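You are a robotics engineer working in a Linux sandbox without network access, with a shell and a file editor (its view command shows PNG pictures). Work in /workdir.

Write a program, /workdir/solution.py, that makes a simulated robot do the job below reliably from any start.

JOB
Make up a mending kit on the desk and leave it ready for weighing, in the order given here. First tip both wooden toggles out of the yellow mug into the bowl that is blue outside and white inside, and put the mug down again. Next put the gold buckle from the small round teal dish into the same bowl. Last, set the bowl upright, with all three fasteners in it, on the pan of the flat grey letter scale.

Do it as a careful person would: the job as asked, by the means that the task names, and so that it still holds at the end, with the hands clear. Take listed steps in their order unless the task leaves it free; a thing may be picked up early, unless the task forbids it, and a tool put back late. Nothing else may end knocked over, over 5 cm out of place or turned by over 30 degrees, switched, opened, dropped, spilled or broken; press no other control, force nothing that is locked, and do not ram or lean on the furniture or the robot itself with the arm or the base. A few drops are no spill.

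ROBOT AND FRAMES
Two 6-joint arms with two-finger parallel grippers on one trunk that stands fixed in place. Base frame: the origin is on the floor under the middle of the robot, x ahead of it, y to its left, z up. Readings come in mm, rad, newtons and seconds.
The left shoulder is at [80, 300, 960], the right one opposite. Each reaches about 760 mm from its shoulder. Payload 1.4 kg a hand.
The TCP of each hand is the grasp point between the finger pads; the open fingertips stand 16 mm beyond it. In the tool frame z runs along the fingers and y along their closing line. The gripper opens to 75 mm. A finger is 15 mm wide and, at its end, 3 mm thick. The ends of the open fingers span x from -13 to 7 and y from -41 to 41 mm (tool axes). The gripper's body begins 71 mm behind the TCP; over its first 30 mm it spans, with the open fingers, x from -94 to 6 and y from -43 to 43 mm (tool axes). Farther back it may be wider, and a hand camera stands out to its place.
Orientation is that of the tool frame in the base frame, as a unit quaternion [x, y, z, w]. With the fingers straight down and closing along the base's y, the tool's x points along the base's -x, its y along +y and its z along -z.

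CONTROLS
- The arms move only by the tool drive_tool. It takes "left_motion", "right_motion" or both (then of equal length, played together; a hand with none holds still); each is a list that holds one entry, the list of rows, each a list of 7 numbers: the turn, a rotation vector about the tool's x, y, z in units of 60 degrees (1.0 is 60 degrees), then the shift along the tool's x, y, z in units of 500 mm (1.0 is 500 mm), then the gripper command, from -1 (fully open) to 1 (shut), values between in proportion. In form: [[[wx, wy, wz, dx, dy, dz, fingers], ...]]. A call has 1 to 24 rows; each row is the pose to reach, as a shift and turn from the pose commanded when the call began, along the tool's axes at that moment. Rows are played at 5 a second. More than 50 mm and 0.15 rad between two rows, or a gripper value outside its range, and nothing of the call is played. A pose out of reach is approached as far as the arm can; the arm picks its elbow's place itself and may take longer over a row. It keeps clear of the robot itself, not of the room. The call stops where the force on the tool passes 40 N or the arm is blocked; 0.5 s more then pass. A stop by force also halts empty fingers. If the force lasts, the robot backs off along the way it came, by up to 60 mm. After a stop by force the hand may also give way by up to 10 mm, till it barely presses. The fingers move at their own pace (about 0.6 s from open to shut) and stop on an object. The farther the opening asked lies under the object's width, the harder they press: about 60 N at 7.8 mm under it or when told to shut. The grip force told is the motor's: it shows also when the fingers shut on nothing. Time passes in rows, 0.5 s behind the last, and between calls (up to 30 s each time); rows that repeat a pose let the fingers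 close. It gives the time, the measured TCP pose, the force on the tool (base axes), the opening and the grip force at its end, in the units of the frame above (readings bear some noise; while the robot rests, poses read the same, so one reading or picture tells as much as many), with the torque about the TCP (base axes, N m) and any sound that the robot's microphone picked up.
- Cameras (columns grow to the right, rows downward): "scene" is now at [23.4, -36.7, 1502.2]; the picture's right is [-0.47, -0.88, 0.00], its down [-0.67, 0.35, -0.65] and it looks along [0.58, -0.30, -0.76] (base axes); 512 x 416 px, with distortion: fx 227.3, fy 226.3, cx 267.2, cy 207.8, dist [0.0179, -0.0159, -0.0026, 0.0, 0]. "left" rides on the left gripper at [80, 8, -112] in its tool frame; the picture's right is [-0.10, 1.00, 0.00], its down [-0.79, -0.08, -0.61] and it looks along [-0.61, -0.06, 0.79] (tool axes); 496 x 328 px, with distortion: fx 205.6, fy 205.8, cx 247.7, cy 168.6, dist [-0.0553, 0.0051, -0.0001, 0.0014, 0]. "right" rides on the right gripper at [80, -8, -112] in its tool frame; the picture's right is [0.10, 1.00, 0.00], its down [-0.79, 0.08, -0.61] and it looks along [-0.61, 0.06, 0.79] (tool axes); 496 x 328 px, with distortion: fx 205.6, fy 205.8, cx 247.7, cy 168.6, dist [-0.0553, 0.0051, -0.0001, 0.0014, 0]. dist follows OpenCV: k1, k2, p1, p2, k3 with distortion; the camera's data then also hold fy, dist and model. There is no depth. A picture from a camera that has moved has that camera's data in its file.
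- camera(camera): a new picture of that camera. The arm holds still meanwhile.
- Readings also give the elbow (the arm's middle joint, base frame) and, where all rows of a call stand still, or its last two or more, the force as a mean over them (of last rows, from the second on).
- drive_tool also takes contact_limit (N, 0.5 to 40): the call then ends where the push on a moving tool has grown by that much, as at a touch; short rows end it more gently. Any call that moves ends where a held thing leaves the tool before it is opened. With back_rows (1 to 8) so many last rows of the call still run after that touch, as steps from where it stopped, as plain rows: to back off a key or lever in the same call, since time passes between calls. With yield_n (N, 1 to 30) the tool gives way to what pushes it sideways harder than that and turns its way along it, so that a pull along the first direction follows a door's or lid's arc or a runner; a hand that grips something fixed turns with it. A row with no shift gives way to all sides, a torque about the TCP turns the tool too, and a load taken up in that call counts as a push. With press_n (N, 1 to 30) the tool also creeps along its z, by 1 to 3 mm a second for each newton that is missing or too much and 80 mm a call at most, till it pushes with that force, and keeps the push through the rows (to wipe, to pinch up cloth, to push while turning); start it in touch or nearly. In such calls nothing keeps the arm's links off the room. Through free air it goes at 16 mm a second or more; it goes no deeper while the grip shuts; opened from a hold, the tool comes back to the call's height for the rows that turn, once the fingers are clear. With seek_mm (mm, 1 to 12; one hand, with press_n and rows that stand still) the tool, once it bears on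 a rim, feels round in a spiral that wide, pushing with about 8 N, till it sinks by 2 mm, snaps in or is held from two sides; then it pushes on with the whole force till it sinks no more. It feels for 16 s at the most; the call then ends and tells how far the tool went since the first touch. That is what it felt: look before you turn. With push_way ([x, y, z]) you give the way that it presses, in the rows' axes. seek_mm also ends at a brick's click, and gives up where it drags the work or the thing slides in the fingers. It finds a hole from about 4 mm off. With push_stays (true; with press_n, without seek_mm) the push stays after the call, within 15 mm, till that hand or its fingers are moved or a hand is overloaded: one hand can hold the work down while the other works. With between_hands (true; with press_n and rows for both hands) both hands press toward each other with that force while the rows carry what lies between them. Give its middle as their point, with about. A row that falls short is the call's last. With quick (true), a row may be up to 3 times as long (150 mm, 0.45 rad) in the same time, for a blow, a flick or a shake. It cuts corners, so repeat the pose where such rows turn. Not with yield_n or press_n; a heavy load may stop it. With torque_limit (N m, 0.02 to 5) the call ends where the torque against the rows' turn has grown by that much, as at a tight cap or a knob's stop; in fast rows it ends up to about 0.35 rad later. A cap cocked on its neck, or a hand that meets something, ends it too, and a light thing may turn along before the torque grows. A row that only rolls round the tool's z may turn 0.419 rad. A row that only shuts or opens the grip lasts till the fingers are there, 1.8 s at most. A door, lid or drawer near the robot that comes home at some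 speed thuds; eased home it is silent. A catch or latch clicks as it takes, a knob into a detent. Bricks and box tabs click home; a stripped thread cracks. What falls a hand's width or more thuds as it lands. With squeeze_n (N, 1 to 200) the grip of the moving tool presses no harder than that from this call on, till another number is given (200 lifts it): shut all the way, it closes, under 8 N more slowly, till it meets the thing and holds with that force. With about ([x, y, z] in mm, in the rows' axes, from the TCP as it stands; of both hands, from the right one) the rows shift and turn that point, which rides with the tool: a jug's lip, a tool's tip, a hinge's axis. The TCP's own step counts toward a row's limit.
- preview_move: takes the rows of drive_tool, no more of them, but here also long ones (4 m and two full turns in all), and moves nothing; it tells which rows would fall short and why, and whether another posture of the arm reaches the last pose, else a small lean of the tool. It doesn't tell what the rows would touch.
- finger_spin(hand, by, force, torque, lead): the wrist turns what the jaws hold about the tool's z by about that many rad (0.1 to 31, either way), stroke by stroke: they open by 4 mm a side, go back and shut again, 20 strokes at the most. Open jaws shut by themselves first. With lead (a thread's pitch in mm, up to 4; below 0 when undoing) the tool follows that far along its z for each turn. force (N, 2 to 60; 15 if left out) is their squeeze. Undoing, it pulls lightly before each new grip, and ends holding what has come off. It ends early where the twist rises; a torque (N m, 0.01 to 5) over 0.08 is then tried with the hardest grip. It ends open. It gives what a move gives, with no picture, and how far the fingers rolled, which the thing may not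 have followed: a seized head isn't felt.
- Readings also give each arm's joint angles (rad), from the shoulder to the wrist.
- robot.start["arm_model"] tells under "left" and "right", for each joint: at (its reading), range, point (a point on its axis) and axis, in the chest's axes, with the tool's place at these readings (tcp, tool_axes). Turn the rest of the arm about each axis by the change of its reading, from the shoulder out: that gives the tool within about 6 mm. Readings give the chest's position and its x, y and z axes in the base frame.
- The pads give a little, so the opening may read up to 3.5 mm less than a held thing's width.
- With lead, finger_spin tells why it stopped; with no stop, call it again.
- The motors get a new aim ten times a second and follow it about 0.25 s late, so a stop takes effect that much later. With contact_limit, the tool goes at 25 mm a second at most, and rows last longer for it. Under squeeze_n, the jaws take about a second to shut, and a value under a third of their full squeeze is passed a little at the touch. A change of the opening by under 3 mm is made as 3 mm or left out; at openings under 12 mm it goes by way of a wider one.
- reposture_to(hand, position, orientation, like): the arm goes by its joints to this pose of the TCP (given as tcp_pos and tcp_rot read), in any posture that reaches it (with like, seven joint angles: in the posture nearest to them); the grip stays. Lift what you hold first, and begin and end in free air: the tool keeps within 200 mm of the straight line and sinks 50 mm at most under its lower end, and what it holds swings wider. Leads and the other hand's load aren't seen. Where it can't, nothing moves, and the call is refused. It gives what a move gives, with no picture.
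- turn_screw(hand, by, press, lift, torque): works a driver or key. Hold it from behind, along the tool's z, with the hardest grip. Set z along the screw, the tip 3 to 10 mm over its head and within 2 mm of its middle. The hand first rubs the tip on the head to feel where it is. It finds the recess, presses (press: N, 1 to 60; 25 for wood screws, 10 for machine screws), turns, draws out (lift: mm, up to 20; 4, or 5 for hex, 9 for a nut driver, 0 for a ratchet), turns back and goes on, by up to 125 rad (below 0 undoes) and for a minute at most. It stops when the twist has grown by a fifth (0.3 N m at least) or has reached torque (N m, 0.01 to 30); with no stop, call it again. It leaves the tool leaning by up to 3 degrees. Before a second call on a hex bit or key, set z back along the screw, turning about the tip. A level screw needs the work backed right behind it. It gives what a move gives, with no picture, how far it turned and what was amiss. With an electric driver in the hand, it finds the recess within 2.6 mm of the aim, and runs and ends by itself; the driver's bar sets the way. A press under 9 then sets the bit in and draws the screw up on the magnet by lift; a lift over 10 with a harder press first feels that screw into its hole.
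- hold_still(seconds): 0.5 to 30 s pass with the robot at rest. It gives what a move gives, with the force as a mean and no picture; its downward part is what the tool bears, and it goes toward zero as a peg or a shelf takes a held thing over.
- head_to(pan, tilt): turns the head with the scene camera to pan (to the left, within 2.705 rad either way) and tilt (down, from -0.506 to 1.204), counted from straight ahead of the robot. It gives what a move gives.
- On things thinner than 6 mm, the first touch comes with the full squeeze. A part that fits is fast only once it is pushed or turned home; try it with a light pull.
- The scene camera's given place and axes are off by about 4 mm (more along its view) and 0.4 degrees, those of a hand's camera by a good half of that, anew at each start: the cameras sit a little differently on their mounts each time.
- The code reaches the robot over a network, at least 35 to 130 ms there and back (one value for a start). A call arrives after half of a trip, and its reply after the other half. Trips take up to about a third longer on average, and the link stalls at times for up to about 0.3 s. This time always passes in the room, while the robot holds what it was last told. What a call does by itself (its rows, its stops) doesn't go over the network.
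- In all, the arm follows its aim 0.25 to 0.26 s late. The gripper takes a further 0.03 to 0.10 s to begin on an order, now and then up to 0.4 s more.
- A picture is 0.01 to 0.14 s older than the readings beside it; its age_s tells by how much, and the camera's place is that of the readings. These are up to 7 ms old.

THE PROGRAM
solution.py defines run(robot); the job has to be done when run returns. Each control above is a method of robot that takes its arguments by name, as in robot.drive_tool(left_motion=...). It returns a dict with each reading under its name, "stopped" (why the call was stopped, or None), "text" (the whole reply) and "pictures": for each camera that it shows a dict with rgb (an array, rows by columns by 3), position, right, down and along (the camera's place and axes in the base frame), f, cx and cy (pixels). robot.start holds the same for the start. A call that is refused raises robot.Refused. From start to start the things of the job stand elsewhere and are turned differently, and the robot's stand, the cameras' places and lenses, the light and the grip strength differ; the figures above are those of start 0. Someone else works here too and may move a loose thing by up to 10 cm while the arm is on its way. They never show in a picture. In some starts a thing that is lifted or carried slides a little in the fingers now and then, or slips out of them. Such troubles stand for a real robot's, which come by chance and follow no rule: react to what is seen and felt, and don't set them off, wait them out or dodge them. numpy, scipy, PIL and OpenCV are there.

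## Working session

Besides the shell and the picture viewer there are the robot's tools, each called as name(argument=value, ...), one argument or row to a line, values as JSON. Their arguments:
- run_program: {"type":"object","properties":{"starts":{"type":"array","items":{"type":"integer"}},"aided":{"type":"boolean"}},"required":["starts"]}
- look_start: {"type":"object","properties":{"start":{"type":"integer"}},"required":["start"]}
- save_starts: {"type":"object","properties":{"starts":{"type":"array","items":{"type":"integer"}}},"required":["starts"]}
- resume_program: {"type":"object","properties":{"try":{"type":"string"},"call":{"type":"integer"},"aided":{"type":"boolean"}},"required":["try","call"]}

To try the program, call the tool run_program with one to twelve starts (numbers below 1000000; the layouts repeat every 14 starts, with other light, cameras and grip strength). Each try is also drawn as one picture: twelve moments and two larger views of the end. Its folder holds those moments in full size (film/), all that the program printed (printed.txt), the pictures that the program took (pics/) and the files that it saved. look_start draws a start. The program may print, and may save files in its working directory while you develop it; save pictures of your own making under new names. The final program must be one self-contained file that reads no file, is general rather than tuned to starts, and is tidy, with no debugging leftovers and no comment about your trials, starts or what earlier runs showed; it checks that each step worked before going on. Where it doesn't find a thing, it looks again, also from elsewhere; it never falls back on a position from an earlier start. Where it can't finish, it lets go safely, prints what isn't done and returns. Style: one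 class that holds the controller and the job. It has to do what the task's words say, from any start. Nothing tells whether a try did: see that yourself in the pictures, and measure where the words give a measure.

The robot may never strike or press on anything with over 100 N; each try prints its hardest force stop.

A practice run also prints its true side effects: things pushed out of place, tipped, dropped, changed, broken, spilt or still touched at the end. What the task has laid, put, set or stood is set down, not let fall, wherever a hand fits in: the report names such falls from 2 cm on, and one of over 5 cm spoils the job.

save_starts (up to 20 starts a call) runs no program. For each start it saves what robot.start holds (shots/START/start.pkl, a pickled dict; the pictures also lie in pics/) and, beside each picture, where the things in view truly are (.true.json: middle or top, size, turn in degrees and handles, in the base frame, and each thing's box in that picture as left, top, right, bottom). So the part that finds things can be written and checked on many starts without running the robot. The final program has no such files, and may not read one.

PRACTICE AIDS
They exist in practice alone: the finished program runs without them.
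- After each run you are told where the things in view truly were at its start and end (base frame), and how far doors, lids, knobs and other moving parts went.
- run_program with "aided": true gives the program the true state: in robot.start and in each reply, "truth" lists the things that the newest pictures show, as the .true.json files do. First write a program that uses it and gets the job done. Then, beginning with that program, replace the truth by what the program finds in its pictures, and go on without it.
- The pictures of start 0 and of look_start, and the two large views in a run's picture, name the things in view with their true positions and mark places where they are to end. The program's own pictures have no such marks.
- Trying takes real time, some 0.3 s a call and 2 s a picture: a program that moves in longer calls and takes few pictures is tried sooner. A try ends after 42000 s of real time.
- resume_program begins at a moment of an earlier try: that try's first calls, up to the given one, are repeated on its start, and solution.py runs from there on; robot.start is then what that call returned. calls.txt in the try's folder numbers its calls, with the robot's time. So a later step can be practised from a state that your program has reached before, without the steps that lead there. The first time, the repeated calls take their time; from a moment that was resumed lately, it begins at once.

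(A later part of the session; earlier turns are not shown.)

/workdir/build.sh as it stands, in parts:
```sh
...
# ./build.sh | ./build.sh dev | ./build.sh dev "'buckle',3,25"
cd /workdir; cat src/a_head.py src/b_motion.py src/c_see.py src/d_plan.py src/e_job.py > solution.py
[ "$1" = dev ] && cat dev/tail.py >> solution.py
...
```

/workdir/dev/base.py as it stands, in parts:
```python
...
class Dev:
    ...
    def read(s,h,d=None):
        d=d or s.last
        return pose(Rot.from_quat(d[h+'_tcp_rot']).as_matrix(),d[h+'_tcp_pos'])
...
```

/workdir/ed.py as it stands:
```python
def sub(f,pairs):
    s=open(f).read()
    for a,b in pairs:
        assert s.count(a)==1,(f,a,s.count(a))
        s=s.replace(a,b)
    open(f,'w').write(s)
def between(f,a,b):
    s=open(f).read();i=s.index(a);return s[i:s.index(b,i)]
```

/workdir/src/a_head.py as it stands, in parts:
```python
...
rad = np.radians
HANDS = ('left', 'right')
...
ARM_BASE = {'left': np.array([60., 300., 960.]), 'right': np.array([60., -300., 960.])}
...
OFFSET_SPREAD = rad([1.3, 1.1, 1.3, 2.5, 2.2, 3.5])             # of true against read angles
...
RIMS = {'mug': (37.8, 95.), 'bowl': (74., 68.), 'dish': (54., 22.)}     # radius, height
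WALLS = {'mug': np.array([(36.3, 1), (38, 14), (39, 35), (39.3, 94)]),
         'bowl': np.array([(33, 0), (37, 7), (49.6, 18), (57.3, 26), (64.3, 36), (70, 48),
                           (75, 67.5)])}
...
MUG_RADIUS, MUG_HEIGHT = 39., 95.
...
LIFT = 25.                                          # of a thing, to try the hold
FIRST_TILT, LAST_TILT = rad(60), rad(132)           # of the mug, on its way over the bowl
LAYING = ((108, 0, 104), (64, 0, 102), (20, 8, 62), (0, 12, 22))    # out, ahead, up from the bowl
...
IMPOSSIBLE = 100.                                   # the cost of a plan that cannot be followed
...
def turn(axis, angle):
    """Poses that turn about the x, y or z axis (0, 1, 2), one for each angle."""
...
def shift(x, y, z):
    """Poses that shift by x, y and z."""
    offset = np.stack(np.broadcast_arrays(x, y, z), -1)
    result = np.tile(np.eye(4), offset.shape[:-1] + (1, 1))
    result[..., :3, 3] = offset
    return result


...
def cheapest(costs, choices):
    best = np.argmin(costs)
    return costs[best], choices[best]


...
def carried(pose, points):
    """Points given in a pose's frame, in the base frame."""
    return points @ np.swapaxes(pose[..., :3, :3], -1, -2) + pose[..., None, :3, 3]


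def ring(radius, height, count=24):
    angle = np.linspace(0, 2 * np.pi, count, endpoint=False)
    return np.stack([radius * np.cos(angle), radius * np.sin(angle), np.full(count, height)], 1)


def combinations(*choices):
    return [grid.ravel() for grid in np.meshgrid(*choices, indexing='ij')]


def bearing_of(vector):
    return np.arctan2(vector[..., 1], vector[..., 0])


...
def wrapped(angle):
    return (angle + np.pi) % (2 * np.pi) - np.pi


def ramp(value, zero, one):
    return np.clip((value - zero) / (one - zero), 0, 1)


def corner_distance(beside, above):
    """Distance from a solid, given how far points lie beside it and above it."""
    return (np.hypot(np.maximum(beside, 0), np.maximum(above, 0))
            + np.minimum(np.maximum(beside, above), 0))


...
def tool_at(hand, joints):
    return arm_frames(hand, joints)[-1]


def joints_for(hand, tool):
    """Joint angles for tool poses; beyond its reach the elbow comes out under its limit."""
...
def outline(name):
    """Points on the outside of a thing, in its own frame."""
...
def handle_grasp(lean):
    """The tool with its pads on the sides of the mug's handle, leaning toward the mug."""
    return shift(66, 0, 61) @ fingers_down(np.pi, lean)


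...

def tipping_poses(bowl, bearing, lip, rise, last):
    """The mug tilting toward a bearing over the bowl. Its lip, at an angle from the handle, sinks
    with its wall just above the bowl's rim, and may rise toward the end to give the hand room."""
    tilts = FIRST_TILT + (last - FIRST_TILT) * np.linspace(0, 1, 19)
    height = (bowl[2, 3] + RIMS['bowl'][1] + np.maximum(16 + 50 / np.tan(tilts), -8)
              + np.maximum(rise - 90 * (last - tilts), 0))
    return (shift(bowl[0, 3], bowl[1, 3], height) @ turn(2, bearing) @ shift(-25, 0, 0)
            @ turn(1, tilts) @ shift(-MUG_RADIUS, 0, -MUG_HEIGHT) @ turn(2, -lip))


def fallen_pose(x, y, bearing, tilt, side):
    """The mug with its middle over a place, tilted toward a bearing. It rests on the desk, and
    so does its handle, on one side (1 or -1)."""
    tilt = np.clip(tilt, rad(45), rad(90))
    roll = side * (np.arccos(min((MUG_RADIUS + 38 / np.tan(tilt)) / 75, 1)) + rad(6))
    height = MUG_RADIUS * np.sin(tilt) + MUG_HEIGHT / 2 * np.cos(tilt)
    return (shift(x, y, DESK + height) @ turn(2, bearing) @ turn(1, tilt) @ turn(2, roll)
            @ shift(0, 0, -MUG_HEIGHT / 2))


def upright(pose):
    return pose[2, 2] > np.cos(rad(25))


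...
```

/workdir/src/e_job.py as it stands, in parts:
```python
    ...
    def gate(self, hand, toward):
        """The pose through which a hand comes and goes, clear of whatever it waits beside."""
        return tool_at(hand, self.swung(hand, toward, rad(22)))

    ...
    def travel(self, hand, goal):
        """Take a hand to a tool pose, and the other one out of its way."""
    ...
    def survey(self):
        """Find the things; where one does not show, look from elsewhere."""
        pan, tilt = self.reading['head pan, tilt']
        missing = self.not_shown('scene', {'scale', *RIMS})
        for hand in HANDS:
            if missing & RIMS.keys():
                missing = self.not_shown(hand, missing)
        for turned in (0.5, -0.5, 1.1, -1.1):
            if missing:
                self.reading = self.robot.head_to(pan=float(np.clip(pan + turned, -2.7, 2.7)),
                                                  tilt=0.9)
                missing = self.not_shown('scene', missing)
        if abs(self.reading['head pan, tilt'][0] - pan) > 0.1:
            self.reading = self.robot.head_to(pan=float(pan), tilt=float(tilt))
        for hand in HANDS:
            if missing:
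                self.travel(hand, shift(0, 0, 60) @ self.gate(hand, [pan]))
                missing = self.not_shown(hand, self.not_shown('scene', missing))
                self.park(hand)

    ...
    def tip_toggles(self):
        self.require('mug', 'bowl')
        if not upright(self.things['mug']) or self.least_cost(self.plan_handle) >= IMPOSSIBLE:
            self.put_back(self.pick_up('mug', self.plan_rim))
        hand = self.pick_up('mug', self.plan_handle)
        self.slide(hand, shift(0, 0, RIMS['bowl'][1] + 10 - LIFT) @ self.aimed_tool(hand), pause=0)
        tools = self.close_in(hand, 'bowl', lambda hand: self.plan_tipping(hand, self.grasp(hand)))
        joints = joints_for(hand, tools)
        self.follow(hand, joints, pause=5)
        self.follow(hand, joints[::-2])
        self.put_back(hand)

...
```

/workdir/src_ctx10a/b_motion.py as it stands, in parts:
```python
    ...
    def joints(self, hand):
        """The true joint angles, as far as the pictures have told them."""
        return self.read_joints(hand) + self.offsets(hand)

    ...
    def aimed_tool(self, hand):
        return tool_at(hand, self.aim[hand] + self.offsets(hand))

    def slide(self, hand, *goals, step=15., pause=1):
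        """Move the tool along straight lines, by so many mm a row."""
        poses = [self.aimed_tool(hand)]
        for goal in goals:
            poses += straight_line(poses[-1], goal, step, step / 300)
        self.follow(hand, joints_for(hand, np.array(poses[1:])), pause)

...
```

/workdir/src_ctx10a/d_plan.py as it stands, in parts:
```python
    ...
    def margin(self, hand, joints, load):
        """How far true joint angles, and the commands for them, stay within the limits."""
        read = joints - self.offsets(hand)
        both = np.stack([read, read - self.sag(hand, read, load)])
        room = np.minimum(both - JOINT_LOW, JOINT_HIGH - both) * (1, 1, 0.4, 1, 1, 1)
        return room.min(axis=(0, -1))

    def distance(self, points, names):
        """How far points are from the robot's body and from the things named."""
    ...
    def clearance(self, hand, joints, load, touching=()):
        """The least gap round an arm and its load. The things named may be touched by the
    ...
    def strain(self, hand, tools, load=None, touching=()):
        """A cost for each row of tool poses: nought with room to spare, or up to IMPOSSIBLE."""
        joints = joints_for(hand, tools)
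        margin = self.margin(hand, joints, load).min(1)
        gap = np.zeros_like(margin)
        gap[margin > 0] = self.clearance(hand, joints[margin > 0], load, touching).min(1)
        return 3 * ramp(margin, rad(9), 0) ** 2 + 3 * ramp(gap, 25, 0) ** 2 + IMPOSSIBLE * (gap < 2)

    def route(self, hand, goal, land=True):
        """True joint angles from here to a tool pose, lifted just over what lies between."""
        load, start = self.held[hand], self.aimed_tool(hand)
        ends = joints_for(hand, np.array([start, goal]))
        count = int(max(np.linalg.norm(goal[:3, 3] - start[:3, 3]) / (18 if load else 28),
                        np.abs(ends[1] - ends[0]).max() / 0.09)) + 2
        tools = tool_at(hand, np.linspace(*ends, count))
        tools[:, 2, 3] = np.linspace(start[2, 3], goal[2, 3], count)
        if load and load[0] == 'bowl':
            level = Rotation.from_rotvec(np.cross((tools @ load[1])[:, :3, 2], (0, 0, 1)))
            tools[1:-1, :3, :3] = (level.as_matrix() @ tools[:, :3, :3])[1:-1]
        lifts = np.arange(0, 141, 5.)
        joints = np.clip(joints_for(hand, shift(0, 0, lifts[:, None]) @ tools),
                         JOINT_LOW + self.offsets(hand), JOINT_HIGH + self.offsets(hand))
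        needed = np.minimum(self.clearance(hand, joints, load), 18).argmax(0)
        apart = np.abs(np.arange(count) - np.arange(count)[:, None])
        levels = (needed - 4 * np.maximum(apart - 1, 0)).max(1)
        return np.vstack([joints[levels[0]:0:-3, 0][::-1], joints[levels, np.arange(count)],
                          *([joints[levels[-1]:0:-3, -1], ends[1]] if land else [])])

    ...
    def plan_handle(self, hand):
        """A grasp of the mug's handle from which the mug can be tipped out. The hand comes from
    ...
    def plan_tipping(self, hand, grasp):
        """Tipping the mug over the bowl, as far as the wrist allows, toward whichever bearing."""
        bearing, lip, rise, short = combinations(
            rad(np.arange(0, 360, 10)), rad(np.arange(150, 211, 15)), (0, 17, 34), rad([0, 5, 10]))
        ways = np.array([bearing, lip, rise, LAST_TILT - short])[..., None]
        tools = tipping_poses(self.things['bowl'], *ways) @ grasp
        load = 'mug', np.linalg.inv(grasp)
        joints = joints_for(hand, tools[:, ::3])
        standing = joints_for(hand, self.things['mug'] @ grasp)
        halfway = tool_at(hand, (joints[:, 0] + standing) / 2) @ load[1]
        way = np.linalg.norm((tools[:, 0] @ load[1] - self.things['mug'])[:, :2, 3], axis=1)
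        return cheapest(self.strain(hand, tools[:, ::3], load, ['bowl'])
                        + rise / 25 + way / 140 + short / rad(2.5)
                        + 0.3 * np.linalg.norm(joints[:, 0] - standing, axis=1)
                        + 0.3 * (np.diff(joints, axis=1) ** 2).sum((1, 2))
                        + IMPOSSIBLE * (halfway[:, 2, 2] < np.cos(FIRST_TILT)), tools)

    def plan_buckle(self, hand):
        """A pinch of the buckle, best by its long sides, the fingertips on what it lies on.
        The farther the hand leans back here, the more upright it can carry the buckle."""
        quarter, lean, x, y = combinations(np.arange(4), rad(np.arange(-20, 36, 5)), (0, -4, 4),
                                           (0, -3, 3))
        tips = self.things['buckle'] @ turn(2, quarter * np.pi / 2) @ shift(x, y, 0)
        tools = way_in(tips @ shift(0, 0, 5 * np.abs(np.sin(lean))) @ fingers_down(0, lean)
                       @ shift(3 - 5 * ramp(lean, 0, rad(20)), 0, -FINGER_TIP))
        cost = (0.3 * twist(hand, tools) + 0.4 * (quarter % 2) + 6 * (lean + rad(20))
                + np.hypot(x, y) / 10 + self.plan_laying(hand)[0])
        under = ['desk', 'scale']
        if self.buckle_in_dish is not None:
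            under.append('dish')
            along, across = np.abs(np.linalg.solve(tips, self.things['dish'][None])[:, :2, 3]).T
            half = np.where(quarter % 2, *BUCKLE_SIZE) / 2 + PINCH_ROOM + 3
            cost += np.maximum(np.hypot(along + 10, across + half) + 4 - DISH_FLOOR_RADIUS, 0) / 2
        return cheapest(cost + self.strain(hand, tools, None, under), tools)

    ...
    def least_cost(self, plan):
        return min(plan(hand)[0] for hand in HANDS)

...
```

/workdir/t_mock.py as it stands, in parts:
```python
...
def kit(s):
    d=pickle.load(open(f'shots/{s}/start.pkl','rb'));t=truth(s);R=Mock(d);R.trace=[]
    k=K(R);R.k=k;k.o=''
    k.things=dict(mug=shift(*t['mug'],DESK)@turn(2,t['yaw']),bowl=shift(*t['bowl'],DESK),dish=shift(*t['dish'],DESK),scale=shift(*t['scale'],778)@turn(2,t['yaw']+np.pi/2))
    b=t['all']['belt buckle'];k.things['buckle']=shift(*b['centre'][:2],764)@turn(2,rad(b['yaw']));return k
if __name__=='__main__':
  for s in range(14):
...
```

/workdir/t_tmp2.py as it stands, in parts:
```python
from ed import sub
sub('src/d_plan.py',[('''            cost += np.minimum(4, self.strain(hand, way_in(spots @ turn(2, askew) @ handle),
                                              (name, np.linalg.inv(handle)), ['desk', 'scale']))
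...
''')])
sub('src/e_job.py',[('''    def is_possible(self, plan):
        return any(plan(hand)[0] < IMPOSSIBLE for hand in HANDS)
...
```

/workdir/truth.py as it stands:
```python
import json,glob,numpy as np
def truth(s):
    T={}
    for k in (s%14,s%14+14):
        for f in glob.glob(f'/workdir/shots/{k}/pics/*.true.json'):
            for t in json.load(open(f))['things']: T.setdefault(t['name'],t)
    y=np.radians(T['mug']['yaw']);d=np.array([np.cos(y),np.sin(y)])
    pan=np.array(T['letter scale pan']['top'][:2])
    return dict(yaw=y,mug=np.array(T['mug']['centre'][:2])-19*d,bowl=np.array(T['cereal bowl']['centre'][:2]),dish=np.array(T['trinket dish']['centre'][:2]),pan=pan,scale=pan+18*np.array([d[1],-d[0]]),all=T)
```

```bash
cd /workdir && cp -r src src_ctx10b && cat > t_tmp.py <<'E'
from ed import *
sub('src/a_head.py',[
(between('src/a_head.py','def tipping_poses','def fallen_pose'),'''def tipping_poses(bowl, bearing, lip, rise, last):
    """The mug, first upright and low beside the bowl, tilts toward a bearing. Its lip, at an angle
    from the handle, goes over the bowl's rim and sinks with the wall just above that rim. Toward
    the end it may rise, to give the hand room."""
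    tilts = last * np.linspace(0.001, 1, 25)
    ahead = np.interp(tilts, (0, rad(60)), (-RIMS['bowl'][0] - 22, -25))
    height = (np.clip(RIMS['bowl'][1] + 16 + 50 / np.tan(tilts), 60, MUG_HEIGHT + LIFT)
              + np.maximum(rise - 90 * (last - tilts), 0))
    return (shift(*bowl[:2, 3], bowl[2, 3] + height) @ turn(2, bearing) @ shift(ahead, 0, 0)
            @ turn(1, tilts) @ shift(-MUG_RADIUS, 0, -MUG_HEIGHT) @ turn(2, -lip))


'''),
("FIRST_TILT, LAST_TILT = rad(60), rad(132)           # of the mug, on its way over the bowl","LAST_TILT = rad(132)                                # of the mug over the bowl"),
])
sub('src/d_plan.py',[
('''        halfway = tool_at(hand, (joints[:, 0] + standing) / 2) @ load[1]
''',''),
('''.sum((1, 2))
                        + IMPOSSIBLE * (halfway[:, 2, 2] < np.cos(FIRST_TILT)), tools)''','''.sum((1, 2)), tools)'''),
("if load and load[0] == 'bowl':","if load and load[0] in WALLS and upright(start @ load[1]):"),
])
sub('src/e_job.py',[
('''        self.slide(hand, shift(0, 0, RIMS['bowl'][1] + 10 - LIFT) @ self.aimed_tool(hand), pause=0)
''',''),
('''                self.travel(hand, shift(0, 0, 60) @ self.gate(hand, [pan]))
''','''                gaze = 550 * np.array([np.cos(pan), np.sin(pan), 0]) - ARM_BASE[hand]
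                self.travel(hand, shift(0, 0, 60) @ self.gate(hand, [bearing_of(gaze)]))
'''),
])
E
python3 t_tmp.py; cat > t_tip.py <<'E'
from t_mock import *
for s in range(14):
    k=kit(s);o=f"{s:2} pan {np.degrees(k.reading['head pan, tilt'][0]):.0f} home {np.degrees(k.home['left'][0]):.0f} m-b {np.degrees(bearing_of((k.things['bowl']-k.things['mug'])[:,3])):.0f}"
    for h in HANDS:
        c,t=k.plan_handle(h)
        if c>=100:
            c2=min(k.plan_tipping(h,g)[0] for g in handle_grasp(rad([46,52])));o+=f' | {h} -({c2:.0f})';continue
        g=np.linalg.solve(k.things['mug'],t[-1]);c2,t2=k.plan_tipping(h,g);m=t2@np.linalg.inv(g);q=np.degrees(joints_for(h,t2))
        o+=f' | {h} {c:.1f} tip {c2:.1f} b {np.degrees(bearing_of(m[12,:,2])):.0f} last {np.degrees(np.arccos(m[-1,2,2])):.0f} way {np.linalg.norm((m[0]-k.things["mug"])[:2,3]):.0f} {q[0,3:]}{q[12,3:]}{q[-1,3:]}'
    print(o)
E
python3 t_tip.py
```

```text
 0 pan -28 home 0 m-b 133 | left -(108) | right 5.1 tip 4.7 b 110 last 127 way 98 [  66.  -51. -105.][ 35.  14. -77.][ 67.  78. -34.]
 1 pan -1 home -12 m-b 148 | left -(108) | right 5.6 tip 5.3 b 120 last 127 way 89 [  78.  -51. -106.][ 36.  12. -82.][ 23.  80. -75.]
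 2 pan 7 home -0 m-b 141 | left -(7) | right 5.8 tip 5.5 b 130 last 127 way 109 [  78.  -51. -108.][ 35.  11. -83.][ 22.  80. -74.]
 3 pan -20 home -0 m-b 106 | left -(5) | right 5.6 tip 5.5 b 120 last 127 way 77 [ 74. -52. -90.][ 45.  15. -76.][ 52.  80. -66.]
 4 pan 10 home -0 m-b -170 | left -(6) | right -(107)
 5 pan -4 home -11 m-b 140 | left -(108) | right 5.4 tip 5.1 b 110 last 132 way 119 [  68.  -51. -102.][ 36.  17. -78.][ 77.  83. -32.]
 6 pan 8 home 0 m-b 103 | left 6.2 tip 5.8 b 50 last 122 way 137 [ 58. -52. -86.][ 44.  14. -71.][ 72.  75. -49.] | right 6.1 tip 5.8 b 120 last 122 way 52 [ 60. -52. -83.][ 48.  14. -71.][ 75.  75. -53.]
 7 pan 6 home -0 m-b 149 | left -(7) | right 6.2 tip 5.9 b 120 last 122 way 140 [ 56. -52. -86.][ 44.  14. -70.][ 74.  75. -47.]
 8 pan -6 home -0 m-b 147 | left -(108) | right 5.1 tip 4.8 b 110 last 127 way 97 [ 61. -52. -96.][ 38.  16. -74.][ 73.  79. -37.]
 9 pan 5 home -0 m-b 154 | left -(108) | right 5.4 tip 5.0 b 110 last 127 way 113 [ 63. -52. -91.][ 42.  16. -74.][ 70.  79. -48.]
10 pan 2 home 0 m-b 97 | left -(7) | right 6.1 tip 5.7 b 130 last 127 way 105 [  80.  -51. -104.][ 37.  12. -82.][ 18.  80. -81.]
11 pan -10 home -11 m-b 138 | left -(108) | right 5.2 tip 4.8 b 110 last 127 way 111 [  64.  -51. -101.][ 37.  15. -76.][ 67.  79. -38.]
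12 pan 14 home -0 m-b 133 | left -(107) | right -(107)
13 pan 14 home -0 m-b 87 | left 5.5 tip 5.1 b 60 last 127 way 136 [ 63. -52. -93.][ 40.  15. -74.][ 69.  79. -46.] | right -(108)
```

```bash
cd /workdir && cat > t_tmp.py <<'E'
from ed import *
sub('src/a_head.py',[
(between('src/a_head.py','def tipping_poses','def fallen_pose'),'''def tipping_poses(mug, bowl, bearing, lip, rise, last, lag):
    """The mug, first upright and low on its own side of the bowl, tilts toward a bearing. Its lip,
    at an angle from the handle, goes over the bowl's rim and sinks with the wall just above that
    rim. To give the hand room, its yaw may lag at first and it may rise at last."""
    tilts = last * np.linspace(0.001, 1, 25)
    early, side = ramp(tilts, rad(66), 0), wrapped(bearing_of((bowl - mug)[:, 3]) - bearing)
    way = MUG_RADIUS + 25 + RIMS['bowl'][0] * early
    height = (np.clip(RIMS['bowl'][1] + 16 + 50 / np.tan(tilts), 60, MUG_HEIGHT + LIFT)
              + np.maximum(rise - 90 * (last - tilts), 0))
    yaw = lag * wrapped(bearing_of(mug[:, 0]) + lip - bearing) - side
    return (shift(*bowl[:3, 3]) @ turn(2, bearing + early * side) @ shift(-way, 0, height)
            @ turn(2, early * yaw) @ shift(MUG_RADIUS, 0, 0) @ turn(1, tilts)
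            @ shift(-MUG_RADIUS, 0, -MUG_HEIGHT) @ turn(2, -lip))


'''),
])
sub('src/d_plan.py',[
(between('src/d_plan.py','        bearing, lip, rise, short =','    def plan_buckle'),'''        bearing, lip, rise, short, lag = combinations(
            rad(np.arange(0, 360, 10)), rad(np.arange(150, 211, 15)), (0, 17, 34), rad([0, 5, 10]),
            (0, 0.25))
        ways = np.array([bearing, lip, rise, LAST_TILT - short, lag])[..., None]
        tools = tipping_poses(self.things['mug'], self.things['bowl'], *ways) @ grasp
        joints = joints_for(hand, tools[:, ::3])
        standing = joints_for(hand, self.things['mug'] @ grasp)
        side = wrapped(bearing_of((self.things['bowl'] - self.things['mug'])[:, 3]) - bearing)
        return cheapest(self.strain(hand, tools[:, ::3], ('mug', np.linalg.inv(grasp)), ['bowl'])
                        + rise / 25 + short / rad(2.5) + 2 * lag + side ** 2
                        + 0.3 * np.linalg.norm(joints[:, 0] - standing, axis=1)
                        + 0.3 * (np.diff(joints, axis=1) ** 2).sum((1, 2)), tools)

'''),
])
sub('t_tip.py',[("{q[0,3:]}{q[12,3:]}{q[-1,3:]}'","{q[0,3:]}{q[-1,3:]} rim {rimgap(k,m):.0f} low {carried(m,outline(\"mug\"))[...,2].min()-760:.0f} lip {carried(m[-1],ring(39,95))[:,2].min()-760:.0f} step {np.abs(np.diff(q,axis=0)).max():.0f} {dt:.2f}s'"),
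("c2,t2=k.plan_tipping(h,g);","t0=time.process_time();c2,t2=k.plan_tipping(h,g);dt=time.process_time()-t0;"),
("for s in range(14):","""def rimgap(k,m):
    p=carried(np.linalg.inv(m)@k.things['bowl'],ring(75,68,120))
    return corner_distance(np.hypot(p[...,0],p[...,1])-39,np.abs(p[...,2]-47.5)-47.5).min()
for s in range(14):"""),("pan {np.degrees(k.reading['head pan, tilt'][0]):.0f} home {np.degrees(k.home['left'][0]):.0f} ","")])
E
python3 t_tmp.py; python3 t_tip.py
```

```text
 0 m-b 133 | left -(107) | right 4.0 tip 3.6 b 120 last 132 way 68 [  84.  -50. -109.][ 80.  78. -36.] rim 14 low 25 lip 60 step 17 0.10s
 1 m-b 148 | left -(8) | right 5.4 tip 5.1 b 120 last 127 way 43 [ 51. -51. -77.][ 23.  80. -75.] rim 15 low 25 lip 60 step 6 0.10s
 2 m-b 141 | left -(7) | right 4.4 tip 4.1 b 129 last 127 way 101 [ 72. -52. -99.][ 80.  74. -43.] rim 15 low 25 lip 60 step 12 0.10s
 3 m-b 106 | left -(107) | right 4.0 tip 3.8 b 130 last 132 way 63 [ 61. -52. -89.][ 72.  81. -66.] rim 14 low 25 lip 60 step 11 0.09s
 4 m-b -170 | left -(6) | right -(107)
 5 m-b 140 | left -(107) | right 4.6 tip 4.3 b 120 last 127 way 75 [ 64. -52. -88.][ -16.   77. -104.] rim 15 low 25 lip 60 step 10 0.09s
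 6 m-b 103 | left 6.9 tip 6.5 b 50 last 122 way 27 [ 52. -48. -62.][ 72.  75. -49.] rim 15 low 25 lip 60 step 10 0.09s | right 4.4 tip 4.2 b 130 last 132 way 27 [  79.  -51. -102.][  -6.   83. -111.] rim 14 low 25 lip 77 step 17 0.09s
 7 m-b 149 | left -(7) | right 4.8 tip 4.5 b 130 last 127 way 104 [ 57. -51. -75.][ 14.  79. -89.] rim 15 low 25 lip 60 step 6 0.09s
 8 m-b 147 | left -(107) | right 4.9 tip 4.5 b 110 last 127 way 22 [ 63. -52. -84.][ 73.  79. -37.] rim 15 low 25 lip 60 step 14 0.09s
 9 m-b 154 | left -(107) | right 5.5 tip 5.2 b 110 last 127 way 22 [ 51. -49. -66.][ 70.  79. -48.] rim 15 low 25 lip 60 step 13 0.08s
10 m-b 97 | left -(7) | right 4.8 tip 4.3 b 140 last 132 way 50 [  62.  -51. -104.][ 34.  81. -82.] rim 14 low 25 lip 60 step 6 0.10s
11 m-b 138 | left -(107) | right 4.7 tip 4.3 b 110 last 127 way 72 [ 64. -52. -92.][ 67.  79. -38.] rim 15 low 25 lip 60 step 14 0.10s
12 m-b 133 | left -(107) | right -(107)
13 m-b 87 | left 4.1 tip 3.7 b 70 last 132 way 104 [ 66. -52. -84.][ -19.   82. -113.] rim 14 low 25 lip 77 step 17 0.09s | right 5.4 tip 5.2 b 130 last 127 way 104 [ 58. -52. -89.][ 45.  80. -82.] rim 15 low 25 lip 60 step 6 0.09s
```

```bash
cd /workdir && cat > t_tmp.py <<'E'
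from t_mock import *
k=kit(12);h='right';g=handle_grasp(rad(52));load=('mug',np.linalg.inv(g))
print(k.things['mug'][:2,3],k.things['bowl'][:2,3],np.degrees(bearing_of(k.things['mug'][:,0])),np.degrees(joints_for(h,k.things['mug']@g)))
for b in (80,90,100,110,120):
  for lag in (0,.5,1):
    t=tipping_poses(k.things['mug'],k.things['bowl'],rad(b),rad(180),17,rad(127),lag)@g;q=joints_for(h,t[::3])
    print(b,lag,np.degrees(k.margin(h,q,load)),k.clearance(h,q,load,['bowl']).min().round(),np.degrees(q[0]),np.degrees(q[-1]))
E
python3 t_tmp.py
```

```text
[ 675. -143.] [561. -23.] -130.0 [  3.  53.  76.  10. -35. -33.]
80 0 [ -4.  -4.  -4.  -9. -18. -27. -37. -49. -64.] 16.0 [  1.  80.  14.  73. -51. -73.] [ 41.  90.  14. 148.  38. -12.]
80 0.5 [ 14.   9.  -4.  -9. -18. -27. -37. -49. -64.] 20.0 [  3.  57.  60.  33. -44. -50.] [ 41.  90.  14. 148.  38. -12.]
80 1 [ 23.  16.   4.  -9. -18. -27. -37. -49. -64.] 20.0 [  5.  46.  82.   9. -34. -31.] [ 41.  90.  14. 148.  38. -12.]
90 0 [ -4.  -4.  -5. -10. -16. -23. -33. -45. -61.] 9.0 [  1.  80.  14.  85. -52. -89.] [ 43.  89.  14. 145.  45. -16.]
90 0.5 [  9.  -4.  -4.  -9. -16. -23. -33. -45. -61.] 20.0 [  2.  63.  47.  44. -47. -57.] [ 43.  89.  14. 145.  45. -16.]
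90 1 [ 23.  14.  -4.  -9. -16. -23. -33. -45. -61.] 20.0 [  5.  46.  82.   9. -34. -31.] [ 43.  89.  14. 145.  45. -16.]
100 0 [ -9.  -7.  -7. -10. -13. -19. -27. -39. -57.] 3.0 [   1.   81.   14.   96.  -51. -105.] [ 44.  89.  14. 142.  53. -21.]
100 0.5 [ -2.  -4.  -4.  -9. -14. -19. -27. -39. -57.] 17.0 [  1.  77.  19.  64. -49. -65.] [ 44.  89.  14. 142.  53. -21.]
100 1 [ 23.  11.  -4.  -9. -14. -19. -27. -39. -57.] 20.0 [  5.  46.  82.   9. -34. -31.] [ 44.  89.  14. 142.  53. -21.]
110 0 [-20. -13. -10. -10. -11. -14. -20. -31. -51.] -4.0 [   2.   82.   14.  106.  -48. -118.] [ 46.  88.  14. 136.  61. -28.]
110 0.5 [ -4.  -4.  -5.  -9. -11. -14. -20. -31. -51.] 11.0 [  1.  80.  14.  73. -51. -73.] [ 46.  88.  14. 136.  61. -28.]
110 1 [ 23.   8.  -4.  -9. -11. -14. -20. -31. -51.] 20.0 [  5.  46.  82.   9. -34. -31.] [ 46.  88.  14. 136.  61. -28.]
120 0 [-28. -19. -13. -10.  -9.  -9. -12. -19. -40.] -10.0 [   3.   83.   14.  114.  -44. -130.] [ 47.  87.  14. 126.  68. -41.]
120 0.5 [ -4.  -4.  -7.  -9.  -9.  -9. -12. -19. -40.] 6.0 [  1.  80.  14.  79. -52. -81.] [ 47.  87.  14. 126.  68. -41.]
120 1 [ 23.   5.  -4.  -9.  -9.  -9. -12. -19. -40.] 16.0 [  5.  46.  82.   9. -34. -31.] [ 47.  87.  14. 126.  68. -41.]
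```

```bash
cd /workdir && sed -i 's/            (0, 0.25))/            (0, 0.25, 0.6, 1))/' src/d_plan.py && python3 t_tip.py | cut -c1-170 | sed -n '5p;13p'; cat > t_tip2.py <<'E'
# feasibility of the handle grasp + tipping when the mug or the bowl has been moved
import sys,numpy as np
import t_mock
if len(sys.argv)>1:
    src=open('t_mock.py').read().replace("f'src/","f'"+sys.argv[1]+"/").split("if __name__")[0];exec(src)
else: from t_mock import *
rng=np.random.default_rng(1);o=[]
for s in [0,1,2,3,5,6,7,8,9,10,11,12,13]:
    n=ok=0
    for i in range(12):
        k=kit(s);name=('mug','bowl')[i%2];a=rng.uniform(0,6.28);d=rng.uniform(40,100)
        k.things[name]=shift(d*np.cos(a),d*np.sin(a),0)@k.things[name]
        k.estimate[6:18]=rng.normal(0,.8,12)*np.tile(OFFSET_SPREAD,2)
        if k.distance(carried(k.things[name],outline(name)),{'mug','bowl','dish','scale'}-{name}).min()<10:continue
        n+=1;ok+=k.least_cost(k.plan_handle)<100
    o.append((s,int(ok),n))
print(o,sum(a[1] for a in o),sum(a[2] for a in o))
E
python3 t_tip2.py src_ctx10b & python3 t_tip2.py; wait
```

```text
 4 m-b -170 | left -(6) | right -(107)
12 m-b 133 | left -(107) | right 4.9 tip 4.6 b 120 last 132 way 28 [ 35. -45. -51.][   6.   83. -108.] rim 14 low 25 lip 77 step 17 0.21s
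[(0, 9, 9), (1, 9, 9), (2, 10, 10), (3, 11, 11), (5, 10, 10), (6, 9, 9), (7, 11, 11), (8, 7, 9), (9, 8, 8), (10, 10, 12), (11, 11, 11), (12, 8, 9), (13, 10, 10)] 123 128
[(0, 9, 9), (1, 9, 9), (2, 10, 10), (3, 11, 11), (5, 10, 10), (6, 9, 9), (7, 11, 11), (8, 7, 9), (9, 8, 8), (10, 10, 12), (11, 11, 11), (12, 8, 9), (13, 10, 10)] 123 128
```

```bash
cd /workdir && cat > t_tmp.py <<'E'
from ed import *
sub('src/a_head.py',[("    tilts = last * np.linspace(0.001, 1, 25)\n","    tilts = last * np.interp(np.arange(25), (0, 12, 24), (0.001, 0.62, 1))\n")])
sub('src/e_job.py',[("joints[::-2])","joints[::-1])")])
E
python3 t_tmp.py; timeout 550 python3 t_mock.py 2>&1 | grep -v "^The mending" | sed 's/buckle:.*bowl:/.. bowl:/' | cut -c1-220; ./build.sh dev
```

```text
0  [22,25] [28,24] mug:right [17,26,z29,n10] {tip cost 3.0 tilt 132 lipz 60 way 68} [21,26,z26,n10] [21,23] [24,22] [37,18] .. bowl:right [14,7,z36,n19] 88 472 6.4s
1  [22,18] [24,18] mug:right [16,22,z29,n11] {tip cost 4.1 tilt 132 lipz 60 way 43} [18,16] [27,16] [26,14] .. bowl:right [12,7,z66,n22] 87 490 6.6s
2  [22,21] [25,21] mug:right [17,26,z29,n10] {tip cost 4.0 tilt 132 lipz 60 way 101} [21,25,z26,n10] [17,19] [33,15] [38,15] .. bowl:left [13,5,z35,n19] 90 514 6.4s
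3  [21,27] [25,15] mug:right [14,16,z28,n22] {tip cost 3.8 tilt 132 lipz 60 way 63} [20,17,z28,n22] [16,11] [36,11] [32,17] .. bowl:right [13,5,z36,n18] 90 522 5.5s
4  [22,6] [27,8] mug:left [15,8,z29,n11] [18,8] [26,8] mug:left [15,17,z47,n25] {tip cost 5.4 tilt 132 lipz 60 way 39} [16,17,z46,n25] [25,19] [25,8] [40,8] .. bowl:left [17,13,z39,n14] 120 642 7.6s
5  [22,16] [26,16] mug:right [17,20,z29,n11] {tip cost 3.3 tilt 132 lipz 60 way 75} [21,20,z27,n11] [25,18] [24,18] [23,15] .. bowl:right [13,9,z36,n21] 90 479 5.9s
6  [25,28] [25,16] mug:right [13,8,z29,n27] {tip cost 4.2 tilt 132 lipz 77 way 27} [18,8,z30,n27] [17,8] [25,8] [35,9] .. bowl:right [13,8,z36,n17] 98 550 6.1s
7  [59,8] [32,8] mug:right [17,17,z31,n10] {tip cost 4.2 tilt 132 lipz 60 way 104} [22,17,z28,n10] [20,11] [35,11] [38,15] .. bowl:left [14,6,z36,n18] 98 519 6.1s
8  [22,19] [25,19] mug:right [16,20,z29,n12] {tip cost 4.0 tilt 132 lipz 60 way 22} [18,16] [28,16] [32,16] .. bowl:right [13,8,z72,n21] 87 497 5.9s
9  [21,7] [23,7] mug:right [16,15,z30,n8] {tip cost 4.7 tilt 132 lipz 77 way 22} [18,12] [25,12] [32,10] .. bowl:left [13,5,z61,n15] 87 476 5.6s
10  [25,22] [27,6] mug:right [15,9,z28,n25] {tip cost 4.4 tilt 132 lipz 60 way 50} [18,8,z27,n25] [18,6] [21,13] [40,7] .. bowl:right [16,9,z44,n20] 90 554 6.3s
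11  [22,20] [27,20] mug:right [17,25,z29,n10] {tip cost 3.4 tilt 132 lipz 60 way 72} [21,26,z26,n10] [19,20] [24,20] [18,17] .. bowl:right [13,7,z37,n21] 86 451 5.7s
12  [59,8] [32,8] mug:right [16,13,z30,n8] {tip cost 4.6 tilt 132 lipz 77 way 28} [18,6] [36,6] [37,17] .. bowl:left [14,7,z37,n13] 90 475 4.9s
13  [45,13] [29,13] mug:left [17,14,z30,n10] {tip cost 3.4 tilt 132 lipz 60 way 104} [22,15,z27,n10] [17,9] [25,9] [34,19] .. bowl:right [16,13,z61,n19] 92 509 5.6s
1719 solution.py
```

```bash
cd /workdir && wc -l src/*.py && cat build.sh && cat odd.sh
```

```text
  382 src/a_head.py
  130 src/b_motion.py
  480 src/c_see.py
  247 src/d_plan.py
  376 src/e_job.py
 1615 total
#!/bin/bash
# ./build.sh | ./build.sh dev | ./build.sh dev "'buckle',3,25"
cd /workdir; cat src/a_head.py src/b_motion.py src/c_see.py src/d_plan.py src/e_job.py > solution.py
[ "$1" = dev ] && cat dev/tail.py >> solution.py
[ -n "$2" ] && cat dev/drop.py >> solution.py && echo "_DROP = ($2)" >> solution.py
python3 -c "import ast;ast.parse(open('/workdir/solution.py').read())" && wc -l solution.py
#!/bin/bash
# only the unusual lines of dev logs
for d in runs/$1*; do [ -f $d/log.txt ] || continue; echo "== $d $(grep END $d/log.txt)"; awk '/^PICK/{first=1} /INHAND/{if(first){first=0;next}} /INHAND|MOVED|STOP|LET GO|SOUND|buckle False/{print} /GAUGE.*\[0\.[0-5][0-9]*\]/{print} /contents/{c=c" "$2$3} END{print "  contents" c}' $d/log.txt | cut -c1-150; done
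```

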